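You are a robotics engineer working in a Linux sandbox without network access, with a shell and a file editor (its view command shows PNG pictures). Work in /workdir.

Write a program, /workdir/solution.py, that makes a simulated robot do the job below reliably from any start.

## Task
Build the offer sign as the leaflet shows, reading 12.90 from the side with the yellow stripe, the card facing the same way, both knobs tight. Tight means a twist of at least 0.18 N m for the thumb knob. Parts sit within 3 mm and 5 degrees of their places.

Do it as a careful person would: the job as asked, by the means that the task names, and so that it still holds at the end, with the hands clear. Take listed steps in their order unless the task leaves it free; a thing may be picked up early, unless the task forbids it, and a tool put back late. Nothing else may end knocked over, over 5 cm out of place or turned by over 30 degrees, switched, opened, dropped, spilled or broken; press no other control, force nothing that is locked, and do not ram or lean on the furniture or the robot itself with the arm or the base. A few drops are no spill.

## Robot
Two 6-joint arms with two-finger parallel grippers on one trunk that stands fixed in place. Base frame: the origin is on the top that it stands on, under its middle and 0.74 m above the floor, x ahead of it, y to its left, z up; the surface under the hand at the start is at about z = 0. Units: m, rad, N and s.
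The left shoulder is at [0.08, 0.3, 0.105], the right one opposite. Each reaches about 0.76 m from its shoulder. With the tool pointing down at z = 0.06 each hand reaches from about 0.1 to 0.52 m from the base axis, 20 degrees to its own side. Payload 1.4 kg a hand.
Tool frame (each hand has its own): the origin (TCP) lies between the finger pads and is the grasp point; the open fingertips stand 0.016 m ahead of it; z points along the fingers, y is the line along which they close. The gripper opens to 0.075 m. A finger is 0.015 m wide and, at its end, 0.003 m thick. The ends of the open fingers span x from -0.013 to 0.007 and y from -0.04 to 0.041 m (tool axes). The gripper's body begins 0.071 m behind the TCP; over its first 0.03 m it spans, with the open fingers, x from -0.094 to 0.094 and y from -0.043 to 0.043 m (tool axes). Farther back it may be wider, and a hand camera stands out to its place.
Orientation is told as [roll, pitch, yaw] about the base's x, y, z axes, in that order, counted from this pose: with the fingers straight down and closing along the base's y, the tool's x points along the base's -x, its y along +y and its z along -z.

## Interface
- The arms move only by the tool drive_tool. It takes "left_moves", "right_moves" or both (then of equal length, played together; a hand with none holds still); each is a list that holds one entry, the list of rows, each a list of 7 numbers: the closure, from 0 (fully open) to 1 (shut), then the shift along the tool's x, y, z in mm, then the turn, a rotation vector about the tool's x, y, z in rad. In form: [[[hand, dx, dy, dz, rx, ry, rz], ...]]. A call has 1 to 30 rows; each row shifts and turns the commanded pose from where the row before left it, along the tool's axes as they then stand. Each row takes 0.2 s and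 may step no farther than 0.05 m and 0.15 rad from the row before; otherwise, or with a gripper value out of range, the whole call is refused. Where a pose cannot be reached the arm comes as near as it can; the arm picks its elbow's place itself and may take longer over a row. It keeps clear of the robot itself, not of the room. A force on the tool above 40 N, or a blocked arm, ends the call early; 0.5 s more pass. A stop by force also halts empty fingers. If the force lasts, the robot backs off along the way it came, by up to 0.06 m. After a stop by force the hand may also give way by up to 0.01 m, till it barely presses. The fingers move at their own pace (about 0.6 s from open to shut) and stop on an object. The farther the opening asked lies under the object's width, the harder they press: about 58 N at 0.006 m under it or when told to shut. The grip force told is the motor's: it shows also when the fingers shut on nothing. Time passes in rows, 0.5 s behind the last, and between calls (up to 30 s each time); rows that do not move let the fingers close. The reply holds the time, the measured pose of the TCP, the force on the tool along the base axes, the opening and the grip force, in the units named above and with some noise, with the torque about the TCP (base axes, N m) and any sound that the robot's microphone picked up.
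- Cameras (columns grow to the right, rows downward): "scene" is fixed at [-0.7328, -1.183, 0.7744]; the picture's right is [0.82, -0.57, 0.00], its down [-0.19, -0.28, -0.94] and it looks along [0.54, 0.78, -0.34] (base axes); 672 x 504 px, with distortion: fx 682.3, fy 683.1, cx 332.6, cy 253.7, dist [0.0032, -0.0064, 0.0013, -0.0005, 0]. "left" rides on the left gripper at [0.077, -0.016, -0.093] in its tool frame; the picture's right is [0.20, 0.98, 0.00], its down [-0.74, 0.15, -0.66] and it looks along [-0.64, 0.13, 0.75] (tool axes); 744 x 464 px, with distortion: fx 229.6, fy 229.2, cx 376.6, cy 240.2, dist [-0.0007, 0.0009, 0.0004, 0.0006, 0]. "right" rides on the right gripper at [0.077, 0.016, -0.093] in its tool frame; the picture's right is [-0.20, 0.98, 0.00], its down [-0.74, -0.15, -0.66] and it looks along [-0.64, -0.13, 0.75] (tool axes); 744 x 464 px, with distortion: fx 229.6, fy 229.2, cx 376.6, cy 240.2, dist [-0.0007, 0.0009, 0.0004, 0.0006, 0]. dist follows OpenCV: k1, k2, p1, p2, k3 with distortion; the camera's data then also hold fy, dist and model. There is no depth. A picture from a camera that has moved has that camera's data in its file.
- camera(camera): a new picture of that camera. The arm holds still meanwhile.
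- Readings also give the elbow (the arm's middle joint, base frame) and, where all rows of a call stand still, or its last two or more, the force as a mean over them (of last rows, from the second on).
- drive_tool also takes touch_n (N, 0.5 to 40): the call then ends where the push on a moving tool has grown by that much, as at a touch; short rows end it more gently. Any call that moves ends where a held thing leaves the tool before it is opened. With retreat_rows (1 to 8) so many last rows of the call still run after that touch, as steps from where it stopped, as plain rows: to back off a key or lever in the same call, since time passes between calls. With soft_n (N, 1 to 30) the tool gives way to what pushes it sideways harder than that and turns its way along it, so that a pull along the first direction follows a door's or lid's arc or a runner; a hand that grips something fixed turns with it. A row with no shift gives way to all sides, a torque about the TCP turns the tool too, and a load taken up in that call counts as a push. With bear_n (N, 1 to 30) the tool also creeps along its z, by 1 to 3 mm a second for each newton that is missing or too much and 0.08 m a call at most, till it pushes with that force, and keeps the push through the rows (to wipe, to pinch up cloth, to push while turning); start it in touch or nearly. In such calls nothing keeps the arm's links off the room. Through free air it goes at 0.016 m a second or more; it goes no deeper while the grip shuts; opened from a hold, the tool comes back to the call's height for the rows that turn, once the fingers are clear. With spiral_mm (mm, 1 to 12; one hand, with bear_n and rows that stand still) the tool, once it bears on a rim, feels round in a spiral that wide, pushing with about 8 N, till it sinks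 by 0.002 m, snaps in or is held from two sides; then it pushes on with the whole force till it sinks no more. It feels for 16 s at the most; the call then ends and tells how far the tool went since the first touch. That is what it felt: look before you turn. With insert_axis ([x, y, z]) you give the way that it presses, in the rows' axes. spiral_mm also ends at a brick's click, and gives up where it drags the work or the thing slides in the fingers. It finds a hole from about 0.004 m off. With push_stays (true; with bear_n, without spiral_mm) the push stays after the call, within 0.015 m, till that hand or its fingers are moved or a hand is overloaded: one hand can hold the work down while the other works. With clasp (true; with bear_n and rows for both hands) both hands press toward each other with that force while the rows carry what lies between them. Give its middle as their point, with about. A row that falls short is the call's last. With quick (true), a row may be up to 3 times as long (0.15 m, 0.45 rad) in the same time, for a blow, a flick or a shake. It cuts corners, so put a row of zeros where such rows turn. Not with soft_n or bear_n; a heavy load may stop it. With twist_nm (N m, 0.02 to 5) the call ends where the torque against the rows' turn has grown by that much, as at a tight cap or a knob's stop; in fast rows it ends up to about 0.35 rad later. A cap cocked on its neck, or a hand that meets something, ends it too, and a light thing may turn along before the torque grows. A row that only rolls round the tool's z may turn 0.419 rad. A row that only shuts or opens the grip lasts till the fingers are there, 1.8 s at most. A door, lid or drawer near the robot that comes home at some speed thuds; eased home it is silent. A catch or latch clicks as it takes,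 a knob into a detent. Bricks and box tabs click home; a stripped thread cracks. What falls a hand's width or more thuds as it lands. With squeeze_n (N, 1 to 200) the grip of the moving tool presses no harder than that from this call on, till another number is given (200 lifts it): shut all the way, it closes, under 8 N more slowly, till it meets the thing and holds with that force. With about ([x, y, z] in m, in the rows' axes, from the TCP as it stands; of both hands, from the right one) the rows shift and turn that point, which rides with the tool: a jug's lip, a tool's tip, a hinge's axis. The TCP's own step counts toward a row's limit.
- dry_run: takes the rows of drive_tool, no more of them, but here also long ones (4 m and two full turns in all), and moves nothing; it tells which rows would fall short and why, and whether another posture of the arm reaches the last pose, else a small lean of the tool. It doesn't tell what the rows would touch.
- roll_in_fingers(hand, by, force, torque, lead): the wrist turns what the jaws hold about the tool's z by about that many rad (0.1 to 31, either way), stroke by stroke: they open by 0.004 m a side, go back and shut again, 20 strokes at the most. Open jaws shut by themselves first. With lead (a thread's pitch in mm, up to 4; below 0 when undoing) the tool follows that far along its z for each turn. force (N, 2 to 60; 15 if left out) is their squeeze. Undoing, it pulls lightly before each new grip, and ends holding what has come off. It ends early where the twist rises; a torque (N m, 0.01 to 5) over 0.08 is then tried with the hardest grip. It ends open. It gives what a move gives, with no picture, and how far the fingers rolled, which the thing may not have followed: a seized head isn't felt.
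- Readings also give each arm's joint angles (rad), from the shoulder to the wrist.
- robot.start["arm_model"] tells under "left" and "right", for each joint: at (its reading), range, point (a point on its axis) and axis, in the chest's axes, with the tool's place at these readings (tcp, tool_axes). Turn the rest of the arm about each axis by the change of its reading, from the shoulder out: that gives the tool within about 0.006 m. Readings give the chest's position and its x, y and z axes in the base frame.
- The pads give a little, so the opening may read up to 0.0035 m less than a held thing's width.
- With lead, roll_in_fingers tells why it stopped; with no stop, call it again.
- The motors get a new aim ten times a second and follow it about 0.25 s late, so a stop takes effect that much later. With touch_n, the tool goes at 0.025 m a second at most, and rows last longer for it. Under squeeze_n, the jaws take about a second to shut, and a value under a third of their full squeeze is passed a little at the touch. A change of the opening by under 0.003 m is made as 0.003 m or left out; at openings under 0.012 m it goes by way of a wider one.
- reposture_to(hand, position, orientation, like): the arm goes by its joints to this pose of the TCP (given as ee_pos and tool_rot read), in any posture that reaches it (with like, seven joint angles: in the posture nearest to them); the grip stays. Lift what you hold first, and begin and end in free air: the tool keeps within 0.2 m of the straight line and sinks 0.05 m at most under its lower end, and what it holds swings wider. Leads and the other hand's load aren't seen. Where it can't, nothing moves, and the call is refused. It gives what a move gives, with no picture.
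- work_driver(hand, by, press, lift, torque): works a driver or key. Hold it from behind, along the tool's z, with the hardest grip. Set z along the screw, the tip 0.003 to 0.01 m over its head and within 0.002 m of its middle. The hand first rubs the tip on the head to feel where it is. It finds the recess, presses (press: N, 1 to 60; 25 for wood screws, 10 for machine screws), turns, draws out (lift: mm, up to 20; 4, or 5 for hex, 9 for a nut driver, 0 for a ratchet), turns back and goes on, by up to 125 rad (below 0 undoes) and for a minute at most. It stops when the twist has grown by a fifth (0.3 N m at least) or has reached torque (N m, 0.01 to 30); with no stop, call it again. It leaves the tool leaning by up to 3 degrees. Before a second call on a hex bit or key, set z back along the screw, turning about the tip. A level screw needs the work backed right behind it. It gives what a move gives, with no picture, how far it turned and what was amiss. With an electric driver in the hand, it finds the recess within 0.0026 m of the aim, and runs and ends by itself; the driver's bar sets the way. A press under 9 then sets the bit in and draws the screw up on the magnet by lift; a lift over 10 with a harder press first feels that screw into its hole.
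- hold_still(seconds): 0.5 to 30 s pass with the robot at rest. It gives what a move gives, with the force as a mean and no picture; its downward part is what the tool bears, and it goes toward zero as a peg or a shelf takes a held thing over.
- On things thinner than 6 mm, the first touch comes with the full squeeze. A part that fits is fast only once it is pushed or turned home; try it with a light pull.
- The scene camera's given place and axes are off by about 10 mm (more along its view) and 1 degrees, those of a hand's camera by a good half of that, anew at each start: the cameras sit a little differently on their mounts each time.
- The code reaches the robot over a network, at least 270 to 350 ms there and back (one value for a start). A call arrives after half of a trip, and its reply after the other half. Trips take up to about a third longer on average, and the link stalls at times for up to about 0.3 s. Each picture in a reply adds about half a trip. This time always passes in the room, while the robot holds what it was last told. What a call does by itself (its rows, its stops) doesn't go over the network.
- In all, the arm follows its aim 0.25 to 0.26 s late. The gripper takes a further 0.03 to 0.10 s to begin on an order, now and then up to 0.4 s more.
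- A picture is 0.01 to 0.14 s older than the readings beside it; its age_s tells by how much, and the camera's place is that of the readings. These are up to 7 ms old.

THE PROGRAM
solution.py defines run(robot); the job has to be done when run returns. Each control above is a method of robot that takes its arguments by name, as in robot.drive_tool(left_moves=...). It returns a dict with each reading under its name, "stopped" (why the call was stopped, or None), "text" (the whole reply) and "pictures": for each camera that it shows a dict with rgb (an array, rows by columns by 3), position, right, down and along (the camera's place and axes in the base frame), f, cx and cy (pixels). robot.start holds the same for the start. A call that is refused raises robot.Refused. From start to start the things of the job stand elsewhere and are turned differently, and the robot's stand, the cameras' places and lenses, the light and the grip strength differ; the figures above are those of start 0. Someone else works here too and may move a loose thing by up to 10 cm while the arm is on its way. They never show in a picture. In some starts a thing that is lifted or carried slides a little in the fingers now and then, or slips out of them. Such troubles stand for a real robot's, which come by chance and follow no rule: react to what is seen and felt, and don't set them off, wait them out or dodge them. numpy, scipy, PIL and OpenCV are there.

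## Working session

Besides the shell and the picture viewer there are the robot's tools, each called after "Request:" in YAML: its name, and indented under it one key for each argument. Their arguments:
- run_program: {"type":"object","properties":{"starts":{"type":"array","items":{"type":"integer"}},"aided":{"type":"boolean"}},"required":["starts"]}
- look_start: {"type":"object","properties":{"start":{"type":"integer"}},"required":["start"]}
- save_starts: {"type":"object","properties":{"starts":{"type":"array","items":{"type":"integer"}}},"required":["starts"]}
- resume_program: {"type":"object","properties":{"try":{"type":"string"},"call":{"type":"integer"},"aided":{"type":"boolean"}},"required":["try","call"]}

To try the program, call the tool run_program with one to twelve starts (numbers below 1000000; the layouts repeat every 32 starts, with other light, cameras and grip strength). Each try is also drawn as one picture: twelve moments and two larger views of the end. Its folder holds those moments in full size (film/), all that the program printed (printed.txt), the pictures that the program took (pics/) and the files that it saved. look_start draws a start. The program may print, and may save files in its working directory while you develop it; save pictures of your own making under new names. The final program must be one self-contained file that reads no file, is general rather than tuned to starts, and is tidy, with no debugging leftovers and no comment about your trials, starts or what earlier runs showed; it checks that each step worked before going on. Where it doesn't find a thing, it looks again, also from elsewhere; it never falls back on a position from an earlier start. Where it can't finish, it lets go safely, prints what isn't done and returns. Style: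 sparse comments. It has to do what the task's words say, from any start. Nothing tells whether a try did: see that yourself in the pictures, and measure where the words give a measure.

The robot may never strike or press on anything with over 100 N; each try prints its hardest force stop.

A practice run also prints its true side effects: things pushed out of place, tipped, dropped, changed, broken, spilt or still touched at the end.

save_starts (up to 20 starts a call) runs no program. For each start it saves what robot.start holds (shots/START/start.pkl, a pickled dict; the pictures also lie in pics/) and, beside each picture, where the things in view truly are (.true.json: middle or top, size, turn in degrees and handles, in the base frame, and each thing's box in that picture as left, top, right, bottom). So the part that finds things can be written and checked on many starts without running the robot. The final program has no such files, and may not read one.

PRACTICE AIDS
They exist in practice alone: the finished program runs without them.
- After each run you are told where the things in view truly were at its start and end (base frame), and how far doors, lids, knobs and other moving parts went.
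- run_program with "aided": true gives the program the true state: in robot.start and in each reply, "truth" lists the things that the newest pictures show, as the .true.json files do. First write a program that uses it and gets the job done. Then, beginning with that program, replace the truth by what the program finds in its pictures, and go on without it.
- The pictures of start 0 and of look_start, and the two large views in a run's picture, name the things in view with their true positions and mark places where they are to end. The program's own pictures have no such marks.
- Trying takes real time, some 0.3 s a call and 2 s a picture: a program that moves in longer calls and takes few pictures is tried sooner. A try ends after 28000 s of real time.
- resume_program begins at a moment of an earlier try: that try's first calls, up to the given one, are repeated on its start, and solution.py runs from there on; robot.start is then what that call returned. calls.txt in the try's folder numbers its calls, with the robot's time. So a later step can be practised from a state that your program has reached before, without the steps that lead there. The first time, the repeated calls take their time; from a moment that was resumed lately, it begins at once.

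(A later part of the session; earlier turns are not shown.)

```bash
cd /workdir && export OMP_NUM_THREADS=1 && cat dev/off.py && grep -n camera runs/045_start343/calls.txt | tail -40 | tr '\n' ';'; ls runs/045_start343/pics/*.png | sed 's/.*\///' | sort -n | tail -40 | tr '\n' ' '; ls runs/045_start343; cat runs/045_start343/printed.txt; sed -n 845,900p runs/045_start343/calls.txt | tr '\n' ';'
```

```text
import sys;sys.path.insert(0,'/workdir/tools');sys.path.insert(0,'/workdir/dev')
import build;build.load(['/workdir/dev/common.py'])
from sol import *
import sol,pickle,time,glob
from mont import mont
def draw(p,items,k=1,boxes=[],flip=True):
    im=cv2.resize(np.ascontiguousarray(p.rgb[...,::-1].astype(np.uint8)),None,fx=k,fy=k,interpolation=cv2.INTER_CUBIC)
    for shape,T in items:
        o=Outline(p,shape,T,boxes)
        if not len(o.points): continue
        u,n,J=o.project(T);d,w=o.nearest_edges(u,n,2)
        for ui,di,wi in zip(u,d,w):
            x,y=np.round((ui+.5)*k-.5).astype(int);c=(255,0,0) if wi==0 else (0,255,0) if abs(di)<.8 else (255,0,255)
            if k>1: cv2.circle(im,(int(x),int(y)),1,c,-1)
            else: im[y:y+2,x:x+2]=c
    return im[::-1,::-1].copy() if flip else im
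def cmap(p):
    pal=np.array([(255,0,0),(255,255,255),(0,0,255),(0,255,255),(0,255,0),(0,100,200),(0,0,0)],np.float32)
    return (np.clip(np.moveaxis(p.colours,0,-1).astype(np.float32).clip(0,40)/40@pal,0,255)*(.3+.7*p.free[...,None])).astype(np.uint8)[::-1,::-1].copy()
def crop(p,point,size=60,k=5,items=[],gamma=1):
    u=p.pixels(apply(inv(p.pose()),point));im=draw(p,items,k,flip=False)
    im=cv2.getRectSubPix(im,(size*k,size*k),tuple(((u+.5)*k).tolist()))[::-1,::-1].copy()
    return (255*(im/255.)**gamma).astype(np.uint8)
def latest(s,name='survey.pkl'): return sorted(glob.glob(f'/workdir/runs/*_start{s}/{name}'))[-1]
def lines(p,items,k,point,size):
    """zoomed crop with thin model edges"""
    u0=p.pixels(apply(inv(p.pose()),point));M=np.array([[k,0,size*k/2-k*u0[0]],[0,k,size*k/2-k*u0[1]]])
    im=cv2.warpAffine(np.ascontiguousarray(p.rgb[...,::-1]),M,(size*k,size*k),flags=cv2.INTER_CUBIC)
    for shape,T in items:
        o=Outline(p,shape,T,[])
        if len(o.points):
            for u in o.project(T)[0]: cv2.circle(im,tuple(np.round((M@np.r_[u,1])*4).astype(int).tolist()),5,(0,255,0) if shape is not BASE else (255,0,255),-1,cv2.LINE_AA,2)
    return im[::-1,::-1].copy()
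def sheet(ims,n,name='a'):
    ims=list(ims)
    while len(ims)%n: ims.append(ims[0]*0)
    cv2.imwrite(f'/workdir/view/{name}.png',np.vstack([np.hstack(ims[k:k+n]) for k in range(0,len(ims),n)]))
SH={'base':BASE,'holder':HOLDER,'card':CARD,'post':POST,'knob':KNOB,'tile rail':TILE_RAIL,'card rail':CARD_RAIL,'top rail':TOP_RAIL,'leaflet':LEAFLET}
def true_items(job):
    G=job.base.T@inv(tpose([t for t in job.truth if t['name']=='sign base'][0]));out=[]
    for t in job.truth:
        n=tname(t['name']);T=G@tpose(t)
        if n=='tile': out.append((TILES[MARK[t['name'].split()[1]]],T))
        elif n=='leaflet': out.append((LEAFLET,T@frame((0,-0.0295,0),LEAFLET_LEAN)))
        elif n in SH: out.append((SH[n],T))
    return out
sol.Dev=sol.Reader
import json
def load_pic(job,d,n,gap=0.075):
    arm=job.arms[n.endswith('right')];s=json.load(open(f'/workdir/runs/{d}/pics/{n}.json'));s['rgb']=cv2.imread(f'/workdir/runs/{d}/pics/{n}.png')[...,::-1].copy()
    arm.q=joint_angles(shifted(camera_told(s)@job.drive.tool_from_camera[arm],-arm.home));arm.gap=gap;arm.way=np.zeros(6)
    return Picture(arm,job.arms,s)
import os
def pic_names(d):
    """call number -> picture name"""
    calls=[int(l.split()[0]) for l in open(f'/workdir/runs/{d}/calls.txt') if l.split() and l.split()[0].isdigit() and l.split()[-1]=='camera']
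    pics=sorted([f[:-4] for f in os.listdir(f'/workdir/runs/{d}/pics') if f.endswith('png') and not f.startswith('000')],key=lambda f:int(f.split('_')[0]))
    return dict(zip(calls,pics[-len(calls):]))
def raw(d,call): 
    return cv2.imread(f'/workdir/runs/{d}/pics/{pic_names(d)[call]}.png')[::-1,::-1].copy()
def looks(run):
    f=open(f'/workdir/runs/{run}/looks.pkl','rb');out={}
    while True:
        try: j=Upk(f).load()
        except EOFError: return out
        out[j.call]=j
def tightest(j,arm,tool,gap,skip,n=3):
    q=arm.solve(tool[None]);c,r=arm.balls(q,gap);out=[]
    for t in j.known():
        if t in skip: continue
        g=gaps_to_boxes(c,r,t.boxes())[0];k=g.argmin()
        if g[k]<.02: out.append((round(g[k]*1000,1),t.name,r1(apply(inv(tool),c[0,k])),round(r[k]*1000,1)))
    return sorted(out)[:n]
757:757 1663.5 s camera;764:764 1673.4 s camera;765:765 1673.9 s camera;772:772 1683.7 s camera;773:773 1684.2 s camera;780:780 1693.7 s camera;781:781 1694.2 s camera;791:791 1711.7 s camera;792:792 1712.2 s camera;798:798 1728.3 s camera;800:800 1730.9 s camera;803:803 1735.4 s camera;805:805 1737.8 s camera;814:814 1755.9 s camera;821:821 1773.6 s camera;828:828 1791.4 s camera;835:835 1809.3 s camera;842:842 1827.0 s camera;851:851 1842.4 s camera;853:853 1844.9 s camera;862:862 1863.1 s camera;870:870 1877.9 s camera;872:872 1880.4 s camera;881:881 1898.5 s camera;888:888 1916.1 s camera;890:890 1918.8 s camera;899:899 1936.8 s camera;906:906 1954.6 s camera;913:913 1972.2 s camera;920:920 1990.0 s camera;927:927 2007.7 s camera;939:939 2037.5 s camera;941:941 2041.0 s camera;944:944 2045.8 s camera;947:947 2052.3 s camera;950:950 2057.2 s camera;953:953 2063.5 s camera;958:958 2078.3 s camera;961:961 2083.7 s camera;964:964 2090.1 s camera;820_right.png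 827_left.png 828_right.png 835_left.png 836_right.png 843_left.png 844_right.png 854_left.png 855_right.png 861_right.png 863_right.png 866_right.png 868_right.png 878_right.png 885_right.png 892_right.png 899_right.png 906_right.png 916_right.png 918_right.png 927_right.png 935_right.png 937_right.png 946_right.png 953_right.png 955_right.png 964_right.png 972_right.png 979_right.png 986_right.png 993_right.png 1005_left.png 1007_left.png 1011_left.png 1014_left.png 1017_left.png 1020_left.png 1025_right.png 1028_right.png 1031_right.png calls.txt
film
film.png
pics
printed.txt
solution.py
Not done: the knobs (the knob is out of reach)
845 1833.0 s drive_tool;846 1834.1 s drive_tool;847 1835.2 s reposture_to;848 1837.1 s drive_tool;849 1838.2 s reposture_to;850 1842.1 s drive_tool;851 1842.4 s camera;852 1844.6 s drive_tool;853 1844.9 s camera;854 1850.8 s drive_tool;855 1852.3 s drive_tool;856 1853.7 s drive_tool;857 1855.2 s drive_tool;858 1856.6 s drive_tool;859 1858.1 s drive_tool;860 1859.5 s drive_tool;861 1862.8 s drive_tool;862 1863.1 s camera;863 1864.8 s drive_tool;864 1866.2 s drive_tool;865 1869.0 s drive_tool;866 1871.0 s drive_tool;867 1872.9 s drive_tool;868 1874.1 s reposture_to;869 1877.6 s drive_tool;870 1877.9 s camera;871 1880.0 s drive_tool;872 1880.4 s camera;873 1886.3 s drive_tool;874 1888.0 s drive_tool;875 1889.4 s drive_tool;876 1890.8 s drive_tool;877 1892.3 s drive_tool;878 1893.7 s drive_tool;879 1895.1 s drive_tool;880 1898.2 s drive_tool;881 1898.5 s camera;882 1900.2 s drive_tool;883 1901.7 s drive_tool;884 1903.6 s drive_tool;885 1904.6 s reposture_to;886 1906.5 s drive_tool;887 1915.7 s drive_tool;888 1916.1 s camera;889 1918.5 s drive_tool;890 1918.8 s camera;891 1924.8 s drive_tool;892 1926.2 s drive_tool;893 1927.6 s drive_tool;894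 1929.1 s drive_tool;895 1930.6 s drive_tool;896 1932.0 s drive_tool;897 1933.4 s drive_tool;898 1936.5 s drive_tool;899 1936.8 s camera;900 1938.5 s drive_tool;
```

```bash
cd /workdir && cat src/i_drive.py; cat dev/common.py; cat dev/r_res.py; cat dev/r_all.py; cat src/z_run.py
```

```text
# ---------------------------------------------------------------- driving

def rows_through(q):
    poses = chain(q)[2]
    steps = inv(poses[:-1]) @ poses[1:]
    return np.c_[pos(steps) / MM, log_rot(axes(steps))]


class Driver:
    """Sends joint paths as rows, leading each joint by the lag that its friction causes."""

    def __init__(self, robot, arms):
        self.robot, self.arms, self.reply = robot, arms, None
        self.take(robot.hold_still(seconds=1.5))
        self.tool_from_camera = {arm: inv(camera_told(robot.camera(camera=arm.name)["pictures"][arm.name]))
                                 @ pose_told(self.reply, arm.name) for arm in arms}

    def take(self, reply):
        self.reply = reply
        for arm in self.arms:
            arm.read(reply)
        return reply

    def picture(self, arm):
        shot = self.robot.camera(camera=arm.name)["pictures"][arm.name]
        arm.read_pose(camera_told(shot) @ self.tool_from_camera[arm])
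        return Picture(arm, self.arms, shot)

    def anchor(self, arm, aim):
        """Rows only add to the commanded pose, and one that falls short offsets it; this sets it outright."""
        for q in (aim, arm.q):
            T = shifted(chain(q)[2], arm.home)
            like = np.insert(q * [-arm.side, 1, 1, 1, arm.side, arm.side] + [0, 0, 0, 0, np.pi / 2, 0], 2, 0)
            angles = Rotation.from_matrix(axes(T) @ DOWN).as_euler("xyz")
            with suppress(self.robot.Refused):
                self.take(self.robot.reposture_to(hand=arm.name, position=pos(T).tolist(),
                                                  orientation=angles.tolist(), like=like.tolist()))
                break
        arm.aim, arm.goal, arm.lean = q.copy(), arm.q.copy(), np.zeros(6)

    def send(self, arm, aims, rest=2, **options):
        path = [arm.aim]
        for aim in np.clip([*aims] + [aims[-1]] * rest, LOW + 0.004, HIGH - 0.004):
            for count in itertools.count(1):
                rows = rows_through(np.linspace(path[-1], aim, count + 1))
                if norm(rows[:, :3]).max() < 49 and norm(rows[:, 3:]).max() < 0.148:
                    break
            path += list(np.linspace(path[-1], aim, count + 1)[1:])
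        path, later = np.array(path[:31]), path[31:]
        rows = np.c_[np.full(len(path) - 1, arm.closure), rows_through(path)].round(9)
        self.command(arm, moves=[rows.tolist()], **options)
        arm.aim = path[-1]
        if "out of reach" in self.reply["text"]:
            self.anchor(arm, arm.q)
        if later:
            self.send(arm, later, 0, **options)

    def command(self, arm, moves, **options):
        try:
            stopped = self.take(self.robot.drive_tool(**{arm.name + "_moves": moves}, **options))["stopped"]
        except self.robot.Refused as refusal:
            stopped = refusal
        if stopped or arm.has_lost():
            self.anchor(arm, arm.q)
            raise Astray(arm.held) if arm.has_lost() else Trouble(f"the {arm.name} arm stopped: {stopped}")

    def allows(self, arm, q):
        """Whether the robot's guard against touching its own body lets an arm take a posture."""
        rows = np.c_[np.zeros(12), rows_through(np.linspace(arm.aim, q, 13))].round(9)
        with suppress(self.robot.Refused):
            text = self.robot.dry_run(**{arm.name + "_moves": [rows.tolist()]})["text"]
            return not ("robot's body" in text and "no clear posture" in text)
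        return True

    def follow(self, arm, goals, push=None, rest=2, **options):
        """Take the joints through goals. With push, a lead for their aims, the hand is meant to touch."""
        aims, start, end = [], arm.q, goals[-1]
        busy = abs(np.array(goals) - start).max(0) > 0.0015
        for goal in goals:
            step = goal - arm.goal
            arm.lean = busy * np.where(abs(step) > 1e-4, np.sign(step), arm.lean)
            arm.way = np.clip(arm.way + busy * step / 0.002, -1, 1)
            aims.append(self.neutral(arm, goal) + arm.lean * arm.lag)
            arm.goal = goal
        self.send(arm, np.array(aims) + (0 if push is None else push), rest, **options)
        beyond = chain(arm.q)[2][2, 3] < chain(end)[2][2, 3]
        if push is None or beyond and not np.any(push):
            miss = np.clip(end - arm.q, -0.012, 0.012) * abs(arm.lean) * (abs(arm.q - start) > 0.002)
            arm.bias = np.clip(arm.bias + 0.4 * miss, -0.02, 0.02)
            arm.lag = np.clip(arm.lag + 0.25 * miss * arm.lean, 0.5 * FRICTION_LAG, 1.8 * FRICTION_LAG)
        arm.goal = arm.q.copy()

    def travel(self, arm, corners):
        if abs(corners[-1] - arm.q).max() > 0.5:
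            self.anchor(arm, arm.q)
        goals, last = [], arm.goal
        for corner in corners:
            poses = chain(np.linspace(last, corner, 9))[2]
            steps = between(poses[:-1], poses[1:])
            count = 3 + int(8 * max(norm(steps[:, :3]).max() / 0.04, norm(steps[:, 3:]).max() / 0.13))
            pace = np.minimum(np.minimum(np.arange(count), np.arange(count)[::-1]) * 0.45 + 0.25, 1)
            goals += list(last + (corner - last) * (pace.cumsum() / pace.sum())[:, None])
            last = corner
        self.follow(arm, goals)

    def rise(self, arm):
        """Straight up from wherever the hand is, pitching it only as far as the wrist needs."""
        T = chain(arm.q)[2]
        pitches = exp_rot(np.arange(0, 1.2, 0.03)[:, None] * -chain(arm.q)[1][1])
        goals = []
        for lift in np.arange(0.02, max(0.245 - T[2, 3], 0.03), 0.02):
            q = joint_angles(frame(pos(T) + lift * EZ, pitches @ axes(T)))
            goals += list(q[within_limits(q)][:1])
        self.anchor(arm, goals[0] if goals else arm.q)
        if goals:
            self.follow(arm, goals)

    def reach(self, arm, poses):
        """Joint goals that take the tool through poses."""
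        way = np.clip(arm.way + (arm.solve(poses[-1], arm.way) - arm.q) / 0.002, -1, 1)
        goals = arm.solve(np.array(poses), way)
        if not within_limits(goals, -0.01).all():
            raise Trouble(f"out of the {arm.name} arm's reach")
        return goals

    def line(self, arm, T, pace=0.004, push=None, **options):
        """Straight to T, at so many metres a row."""
        start = arm.tool()
        step = between(start, T)
        count = int(max(norm(step[:3]), norm(step[3:]) / 8) / pace) + 2
        self.follow(arm, self.reach(arm, nudged(start, step * np.linspace(0, 1, count + 1)[1:, None])), push, **options)

    def lead(self, arm, q, force, point):
        """How far the aims must lead for the hand to push with force at a point of the tool's frame."""
        return arm.jacobian(q).T @ np.r_[force, np.cross(apply(arm.tool(q), point), force)] / STIFFNESS

    def neutral(self, arm, q):
        """The aim that would hold the arm at q if its joints had no friction."""
        return q + arm.bias + (self.lead(arm, q, arm.held.shape.weight * EZ, pos(arm.held.T)) if arm.held else 0)

    def settle(self, arm, T, points, tolerance, tries=6):
        """Jog sticking joints with short pulses till points of the tool lie as they would at T."""
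        extra = np.full(6, 0.005)
        for _ in range(tries):
            if norm(apply(arm.tool(), points) - apply(T, points)).max() < tolerance:
                return True
            goal, start = self.reach(arm, [T])[0], arm.q
            way = np.sign(goal - start) * (abs(goal - start) > [0.001, 0.001, 0.001, 0.0015, 0.0015, 0.002])
            self.send(arm, self.neutral(arm, goal) + np.outer([1, 0], way * (arm.lag + extra)), rest=1)
            share = (arm.q - start) * way / np.maximum(abs(goal - start), 1e-4)
            extra += abs(way) * np.select([share < 0.3, share > 1.6], [0.003, -0.003], 0)
            arm.way = np.clip(arm.way + (arm.q - start) / 0.002, -1, 1)
            arm.goal, arm.lean = arm.q.copy(), np.zeros(6)
        return False

    def grip(self, arm, gap, squeeze=200):
        arm.closure, arm.lean = float(np.clip(1 - gap / FULL_GAP, 0, 1)), np.zeros(6)
        self.send(arm, [self.neutral(arm, arm.q)], rest=4 if gap else 8, squeeze_n=squeeze)
        arm.goal = arm.q.copy()
import pickle, time, io, os, sys, traceback
NAMES={'sign base':'base','post holder':'holder','sign post':'post','offer card':'card','thumb knob':'knob','offer sign leaflet':'leaflet'}
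def tname(n): return NAMES.get(n,'tile' if n.endswith('tile') else n)
class Rec:
    """counts calls, keeps the truth"""
    def __init__(self, robot):
        self._r=robot; self.start=robot.start; self.Refused=robot.Refused; self.n=0; self.log=[]; self.truth={}; self.last=robot.start
        self._t(robot.start)
    def _t(self,r):
        for t in r.get('truth') or []:
            for k in [k for k,o in self.truth.items() if k[0]==t['name'] and (t['name'] not in('sign post','thumb knob') or np.linalg.norm(np.subtract(o['centre'],t['centre']))<0.02)]: del self.truth[k]
            self.truth[(t['name'],tuple(t['centre']))]=t
        if r.get('truth') is not None: self.now=r['truth']
    def __getattr__(self,n):
        f=getattr(self._r,n)
        def g(**kw):
            try: r=f(**kw)
            except self.Refused as e:
                print('REFUSED',n,e);raise
            self.n+=1;self._t(r)
            if r.get('clock',0)>LIMIT[0]: LIMIT[0]+=300;raise RuntimeError('dev time limit')
            if n!='camera': self.last=r
            if r.get('stopped'): print('STOP',self.n,r['stopped'])
            odd=[l for l in r.get('text','').split('\n') if any(w in l for w in('reach','sound','hear','short','clear of'))]
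            if odd: say('ODD',self.n,odd)
            return r
        return g
def shapes():
    out={k:v for k,v in globals().items() if isinstance(v,Shape)};out.update({'T'+k:v for k,v in TILES.items()});return out
class Pk(pickle.Pickler):
    def persistent_id(self,o):
        if isinstance(o,Shape): return ('shape',[k for k,v in shapes().items() if v is o][0])
        if isinstance(o,Rec): return ('robot',0)
        if isinstance(o,type) and globals().get(o.__name__) is o and o.__module__==Shape.__module__: return ('cls',o.__name__)
        return None
class Upk(pickle.Unpickler):
    robot=None
    def persistent_load(self,p): return shapes()[p[1]] if p[0]=='shape' else globals()[p[1]] if p[0]=='cls' else self.robot
def dump(job,name,keep=None):
    j=copy.copy(job);j.pools={}
    def slim(p):
        p=copy.copy(p)
        for k in('colours','free','window'): p.__dict__.pop(k,None)
        return p
    j.pictures=[slim(p) for p in (job.pictures if keep is None else job.pictures[-keep:])];j.windows={a:slim(p) for a,p in job.windows.items()}
    j.truth=list(job.drive.robot.truth.values());j.call=job.drive.robot.n
    with open(name,'wb') as f: Pk(f).dump(j)
def restore(name,robot=None):
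    u=Upk(open(name,'rb'));u.robot=robot;j=u.load();j.pools={a:posture_pool(a) for a in j.arms}
    if robot is not None: robot.n=j.call;j.drive.take(robot.start)
    return j
def tpose(t): return frame(t['centre'],rot(2,np.radians(t['yaw'])))
def same(x,t):
    n=tname(t['name'])
    return x.name==n or n=='tile' and len(x.name)==6 and x.name[:5]=='tile '
def compare(job,truth):
    tb=[t for t in truth if t['name']=='sign base'][0];G=tpose(tb)@inv(job.base.T);out=[]
    for t in truth:
        c=[x for x in job.things if same(x,t)]
        if not c: continue
        c=[x for x in c if x.T is not None]
        if not c: out.append((t['name'],None));continue
        x=min(c,key=lambda x:norm(pos(G@x.pose())-t['centre']));P=G@x.pose()
        out.append((t['name'],(pos(P)-t['centre'])/MM,np.degrees(wrap(yaw_of(P)-np.radians(t['yaw']))),x))
    return out
def faults(job,truth):
    bad=[]
    for n,e,*r in compare(job,truth):
        if e is None or norm(e)>(4 if 'leaf' not in n else 45): bad.append((n,None if e is None else np.round(e).tolist()))
        elif tname(n)=='tile' and len(r[1].name)==6 and MARK[n.split()[1]] in PRICE and (r[1].name[-1]!=MARK[n.split()[1]] or abs(r[0])>12): bad.append((n,r[1].name,round(r[0])))
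        elif tname(n)=='card' and abs(r[0])>12: bad.append((n,round(r[0])))
    return bad
LIMIT=[4000];LOOKS=[];JOB=[None];TILT=[0];LOG=[None]
def say(*a):
    if LOG[0] is None: LOG[0]=open('log.txt','w')
    print(*a,file=LOG[0],flush=True)
def r1(v,k=1000): return np.round(np.asarray(v,float)*k,1).tolist()
def truth_of(job,thing):
    """true pose (yaw only) in the belief's frame, from the newest reply that listed it"""
    rob=job.drive.robot;tr=list(rob.truth.values());tb=[t for t in tr if t['name']=='sign base']
    if not tb: return None
    G=job.base.T@inv(tpose(tb[0]));P=thing.pose()
    c=[t for t in getattr(rob,'now',[]) if same(thing,t)]
    if not c: return None
    t=min(c,key=lambda t:norm(pos(G@tpose(t))-pos(P)));T=G@tpose(t);TILT[0]=t.get('tilt')
    return T if norm(pos(T)-pos(P))<0.05 else None
def note(what,val,thing):
    job=JOB[0]
    if job is None: return print(what,val)
    s='%4d %s %s'%(job.drive.robot.n,what,np.round(val,4) if val is not None else None)
    if thing is not None and thing.T is not None:
        B=inv(job.base.T);P=B@thing.pose();T=truth_of(job,thing)
        s+=' %s bel %s tilt %s yaw %.1f'%(thing.name,r1(pos(P)+[0,0,.018]),r1(P[:2,2]),np.degrees(yaw_of(P)))
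        if T is not None: s+=' err %s %.1f t%s'%(r1(pos(P)-pos(B@T)),np.degrees(wrap(yaw_of(P)-yaw_of(B@T),QUARTER)),TILT[0])
        if T is not None and thing.arm: s+=' hand %s'%r1(apply(inv(thing.arm.tool()),pos(T)))
    if what=='both': LOOKS.append((job.drive.robot.n,truth_of(job,thing),TILT[0]));pickle.dump(LOOKS,open('truths.pkl','wb'))
    say(s)
def resume(path,robot,cls):
    robot=Rec(robot);job=restore(path,robot);job.__class__=cls;JOB[0]=job
    for t in job.truth: robot.truth[(t['name'],tuple(t['centre']))]=t
    return robot,job
def fix_gauge(job):
    job.correct(np.eye(len(job.cov))[job.base.slots],1e10*np.eye(6),np.zeros(6))
MARK=dict(one='1',two='2',nine='9',zero='0',three='3',six='6',point='.')
def true_tiles(job):
    tr=list(job.drive.robot.truth.values());G=job.base.T@inv(tpose([t for t in tr if t['name']=='sign base'][0]));out={}
    for t in tr:
        if tname(t['name'])=='tile':
            m=MARK[t['name'].split()[1]];T=G@tpose(t);x=min(job.tiles,key=lambda x:norm(pos(x.T)-pos(T)));x.shape=TILES[m];job.put(x,T);out[m]=x
    return out
def install(job,thing,seats):
    for _ in range(4):
        plan=job.plan(thing,seats);arm,seat=plan.arm,plan.seat;t=seat.poses()[-1]@plan.grasp
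        say('PLAN',thing.name,arm.name,round(plan.cost,2),'w',plan.width,'final',seat.final,'tilt',int(np.degrees(np.arccos(-t[2,2]))*np.sign(t[2,0]+1e-9)),r1(apply(plan.grasp,TIP)))
        job.fetch(thing,plan)
        if seat.final:
            job.hover(arm,seat);job.lower(arm,seat);job.release(arm,seat.bearer.T@seat.local);note('watched',job.look(job.other(arm))[thing],thing);return
        job.go(arm,arm.solve(seat.poses()[0]@inv(thing.T)));note('over',job.look(arm)[thing],thing)
        job.drive.line(arm,shifted(seat.poses()[-1],-0.002*EZ)@inv(thing.T),push=0);note('set',None,thing)
        job.release(arm,seat.poses()[-1]);job.put(thing,seat.poses()[-1]);note('again',job.look(arm)[thing],thing)
def keep(job,arm,thing):
    """state before a look with both cameras, for offline tests"""
    if JOB[0] is None or not hasattr(job.drive.robot,'n'): return
    j=copy.copy(job);j.pools={};j.pictures=[];j.windows={};j.call=job.drive.robot.n;j.truth=list(job.drive.robot.truth.values());j.focus=arm,thing
    with open('looks.pkl','ab') as f: Pk(f).dump(j)
def run(robot):
    robot,job=resume('/workdir/runs/039_start230/fail.pkl',robot,Builder)
    for a in job.arms: job.drive.anchor(a,a.q)
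    t=[k for k in job.tiles if k.name=='tile 2'][0]
    low=[each for each in job.loose_things() if each in (t,*job.rails,*job.knobs)]
    ss=sorted([s for a in job.arms for s in job.rake_strokes(a,t,low,*FREEING)],key=lambda s:s.cost)
    s=next(filter(partial(job.frees,t),ss));print(len(ss),s.cost,s.press,pos(s.poses[3])-pos(s.poses[1]))
    try:
        job.lost=job.rake(t,s)
        job.install(t,tile_seats(job.rails[0],'2'));print('DONE')
    except Exception as e: print('FAILED',repr(e));say(traceback.format_exc());dump(job,'fail.pkl')
    job.clear_hands()
def drive_steps(job,robot,first=0):
    t0=time.process_time();steps=job.steps()
    try:
        for k,(name,step) in enumerate(steps):
            if k<first: continue
            say('=====',name,'call',robot.n,'cpu',round(time.process_time()-t0),'clock',robot.last.get('clock'))
            step();dump(job,'s%d.pkl'%k,None if k==0 else 3)
            if k==0: print('BAD',faults(job,list(robot.truth.values())))
        print('DONE')
    except Exception as e:
        print('FAILED in',name,repr(e));say(traceback.format_exc());dump(job,'fail.pkl')
    try: job.clear_hands()
    except Exception as e: print('clear',repr(e));say(traceback.format_exc())
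    import resource
    print('cpu',round(time.process_time()-t0),'calls',robot.n,'rss',resource.getrusage(0).ru_maxrss//1024)
def run(robot):
    robot=Rec(robot);job=JOB[0]=Builder(robot);drive_steps(job,robot)
def run(robot):
    job = Builder(robot)
    steps = job.steps()
    try:
        while steps:
            steps[0][1]()
            steps.pop(0)
        print("The sign is built.")
    except Exception as error:
        print(f"Not done: {', '.join(name for name, _ in steps)} ({error})")
    job.clear_hands()
```

```bash
cd /workdir && export OMP_NUM_THREADS=1 && cd dev && python - <<'E'
from off import *
d='045_start343';ims=[]
for c in (791,792,798,800,803,805,814,821,828,835,842,851,853,862,870,872,881,888,890,899,906,913,920,927):
    im=raw(d,c);im=cv2.resize(im[60:420,150:630],(400,300));cv2.putText(im,str(c),(5,22),0,.7,(0,0,255),2);ims.append(im)
sheet(ims,4)
E
```

```text
(no output)
```

View /workdir/view/a.png

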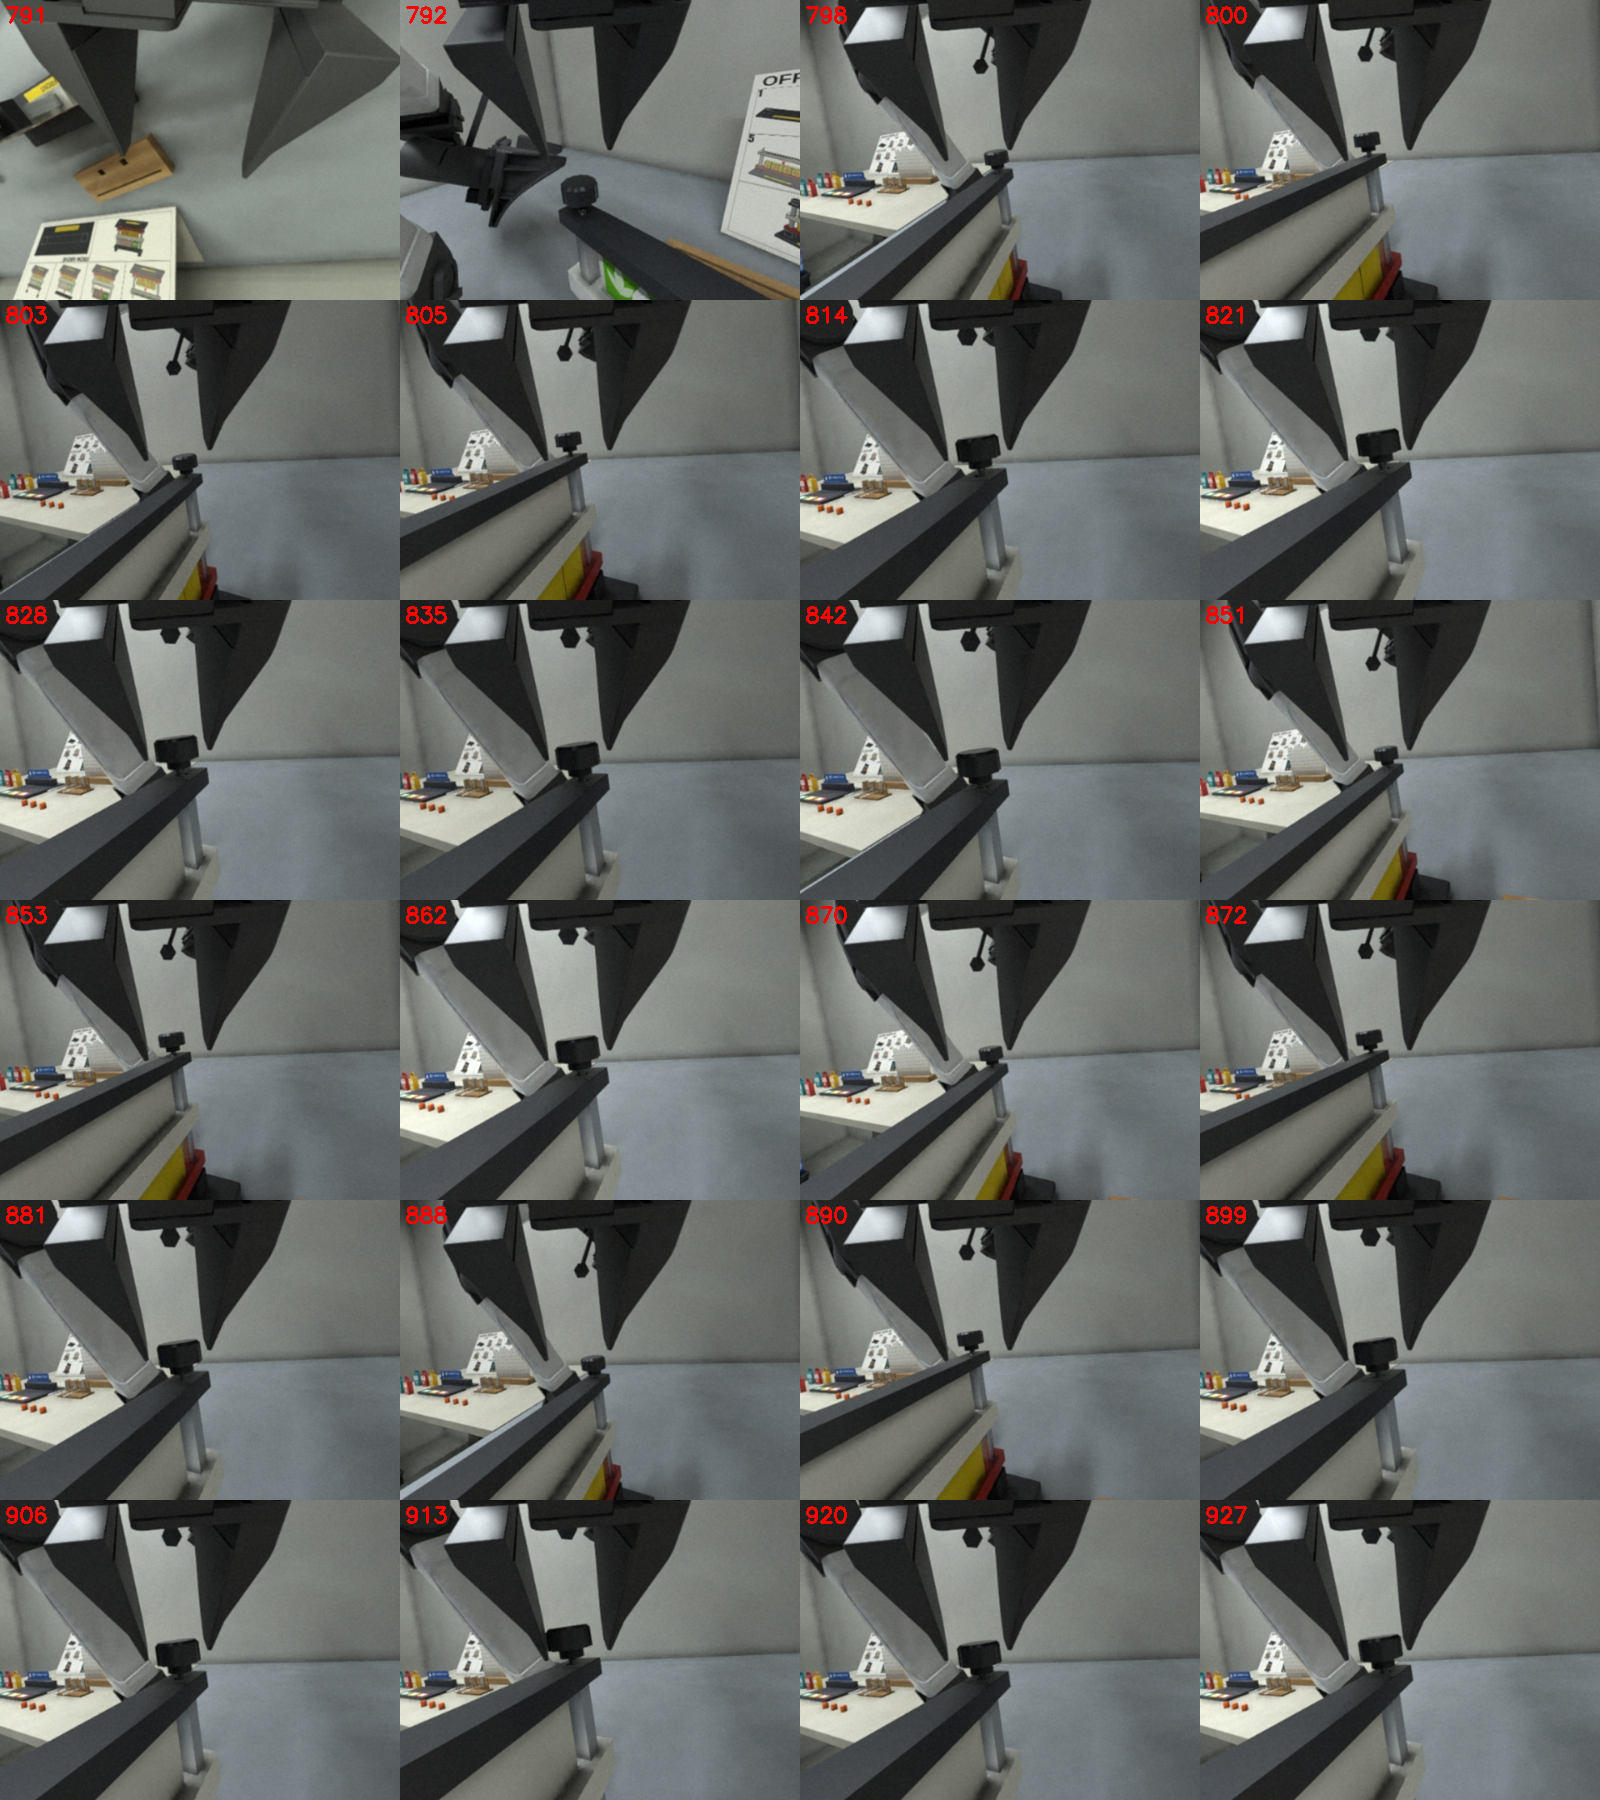

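```bash
cd /workdir && sed -n 805,850p runs/045_start343/calls.txt | tr '\n' ';'; grep -n "KNOB" src/c_shapes.py src/n_seats.py src/h_plan.py src/k_grasp.py src/e_belief.py; cat > solution.py <<'E'
def run(robot):
    print(robot.start['text']); print(robot.start['stopped'])
    r=robot.camera(camera='right')
    print([t for t in r.get('truth',[]) if 'knob' in t['name']])
    r=robot.camera(camera='scene')
    r=robot.camera(camera='left')
E
```

```text
805 1737.8 s camera;806 1743.7 s drive_tool;807 1745.1 s drive_tool;808 1746.6 s drive_tool;809 1748.1 s drive_tool;810 1749.5 s drive_tool;811 1751.0 s drive_tool;812 1752.5 s drive_tool;813 1755.6 s drive_tool;814 1755.9 s camera;815 1757.6 s drive_tool;816 1759.0 s drive_tool;817 1761.7 s drive_tool;818 1766.5 s drive_tool;819 1768.4 s drive_tool;820 1773.3 s drive_tool;821 1773.6 s camera;822 1775.3 s drive_tool;823 1776.8 s drive_tool;824 1779.4 s drive_tool;825 1784.2 s drive_tool;826 1786.2 s drive_tool;827 1791.0 s drive_tool;828 1791.4 s camera;829 1793.0 s drive_tool;830 1794.5 s drive_tool;831 1797.1 s drive_tool;832 1802.1 s drive_tool;833 1804.0 s drive_tool;834 1808.9 s drive_tool;835 1809.3 s camera;836 1811.0 s drive_tool;837 1812.4 s drive_tool;838 1815.1 s drive_tool;839 1820.0 s drive_tool;840 1821.8 s drive_tool;841 1826.7 s drive_tool;842 1827.0 s camera;843 1828.7 s drive_tool;844 1830.2 s drive_tool;845 1833.0 s drive_tool;846 1834.1 s drive_tool;847 1835.2 s reposture_to;848 1837.1 s drive_tool;849 1838.2 s reposture_to;850 1842.1 s drive_tool;src/c_shapes.py:125:KNOB = (Shape((28, 28, 20), DARK).box((23, 23, 14), (0, 0, 6), edges=False, solid=False)
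src/c_shapes.py:128:    KNOB.box(size, (0, 0, z), edges=False, painted=False)
src/c_shapes.py:143:    if shape is KNOB:
src/c_shapes.py:158:    if shape is KNOB:
src/n_seats.py:4:FEET = {POST: 0.014, TILE_RAIL: 0.04, CARD_RAIL: 0.094, CARD: 0.105, TOP_RAIL: 0.162, KNOB: 0.179}
src/n_seats.py:6:SHOULDER, STUD_TOP, KNOB_HOME = 0.162, 0.184, 0.184
src/n_seats.py:48:    return [Seat(base, place(KNOB, x, yaw), rises(0.012, 0)) for yaw in np.arange(12) * np.pi / 6]
src/k_grasp.py:40:        if shape is KNOB:
```

Request:
resume_program:
  try: "045_start343"
  call: 846
  aided: true

```text
start 343: the program ran to its end; ended at 1836 s after 3 calls; force stops 0; side effects: none; picture: runs/046_start343/film.png
truly, at the start (base frame, m): tile rail middle [0.21, 0.481, 0.007], turned -85.0 degrees; card rail middle [0.321, 0.37, 0.01], turned -89.0 degrees; top rail middle [0.456, 0.453, 0.006], turned 62.0 degrees; sign post middle [0.335, 0.15, 0.091], turned -83.0 degrees; sign post middle [0.342, 0.09, 0.091], turned -83.0 degrees; offer card middle [0.382, 0.126, 0.043], turned -83.0 degrees; figure one tile middle [0.233, -0.128, 0.025], turned -112.0 degrees; figure two tile middle [0.298, -0.144, 0.025], turned 122.0 degrees; decimal point tile middle [0.344, -0.216, 0.025], turned -109.0 degrees; figure nine tile middle [0.106, 0.056, 0.025], turned -2.0 degrees; figure zero tile middle [0.173, -0.314, 0.025], turned 33.0 degrees; thumb knob middle [0.11, 0.169, 0.01], turned -26.0 degrees; thumb knob middle [0.263, 0.387, 0.01], turned 174.0 degrees; figure three tile middle [0.265, -0.25, 0.025], turned -86.0 degrees; post holder middle [0.359, 0.123, 0.012], turned -83.0 degrees; figure six tile middle [0.185, -0.18, 0.025], turned -92.0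 degrees
truly, at the end (base frame, m): tile rail middle [0.2, 0.1, 0.047], turned 90.0 degrees; card rail middle [0.2, 0.1, 0.104], turned -90.0 degrees; top rail middle [0.2, 0.1, 0.168], turned -90.0 degrees; sign post middle [0.2, 0.2, 0.099], turned -90.0 degrees; sign post middle [0.2, 0.0, 0.099], turned 180.0 degrees; offer card middle [0.2, 0.1, 0.136], turned -90.0 degrees; figure one tile middle [0.2, 0.163, 0.073], turned -90.0 degrees; figure two tile middle [0.2, 0.13, 0.073], turned -90.0 degrees; decimal point tile middle [0.2, 0.104, 0.073], turned -90.0 degrees; figure nine tile middle [0.199, 0.077, 0.073], turned -90.0 degrees; figure zero tile middle [0.2, 0.039, 0.073], turned -90.0 degrees; thumb knob middle [0.11, 0.169, 0.01], turned -26.0 degrees; thumb knob middle [0.2, 0.2, 0.189], turned -124.0 degrees; sign base middle [0.2, 0.1, 0.018], turned -90.0 degrees; post holder middle [0.356, 0.122, 0.012], turned -83.0 degrees; offer sign leaflet middle [0.556, -0.033, 0.133], turned -94.0 degrees
clock: 1834.1
left_ee_pos: [0.1835, 0.4893, 0.3513]
left_tool_rot: [-0.004, -0.902, 1.005]
left_force: [-0.2, -0.9, -2.7]
left_wrist_torque: [-0.04, -0.04, -0.01]
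left_finger_gap: 0.0749
left_finger_force: 0.1
left_joint angles: [-0.986, -0.461, 0.0, 1.4, 1.3, 1.583, 0.012]
left_elbow: [0.0059, 0.2189, 0.3419]
right_ee_pos: [0.1986, 0.1967, 0.2247]
right_tool_rot: [-0.019, -0.848, 2.178]
right_force: [-1.2, -1.4, -0.3]
right_wrist_torque: [0.05, 0.04, -0.03]
right_finger_gap: 0.04
right_finger_force: 0.1
right_joint angles: [1.141, 0.85, 0.0, 0.314, 1.435, 0.881, -0.829]
right_elbow: [0.1511, -0.1012, 0.2791]
right hand out of reach, approached as far as the arm can: row 1 (row 1: the arm can't take that pose from this posture; short by 0.013 m and 0.035 rad)
right joints allow a turn about the tool's z of: [0.0, -1.222]
chest position: [0.0, -0.0, 0.1048]
chest axes: [[1.0, 0.0, 0.0], [0.0, 1.0, 0.0], [0.0, 0.0, 1.0]]
None
[{'name': 'thumb knob', 'centre': [0.11, 0.169, 0.01], 'size': [0.028, 0.028, 0.02], 'yaw': -26.0, 'tilt': 0, 'foot_top_z': [0.0, 0.02]}, {'name': 'thumb knob', 'centre': [0.2, 0.2, 0.189], 'size': [0.028, 0.028, 0.02], 'yaw': -124.0, 'tilt': 0, 'foot_top_z': [0.179, 0.199]}]
```

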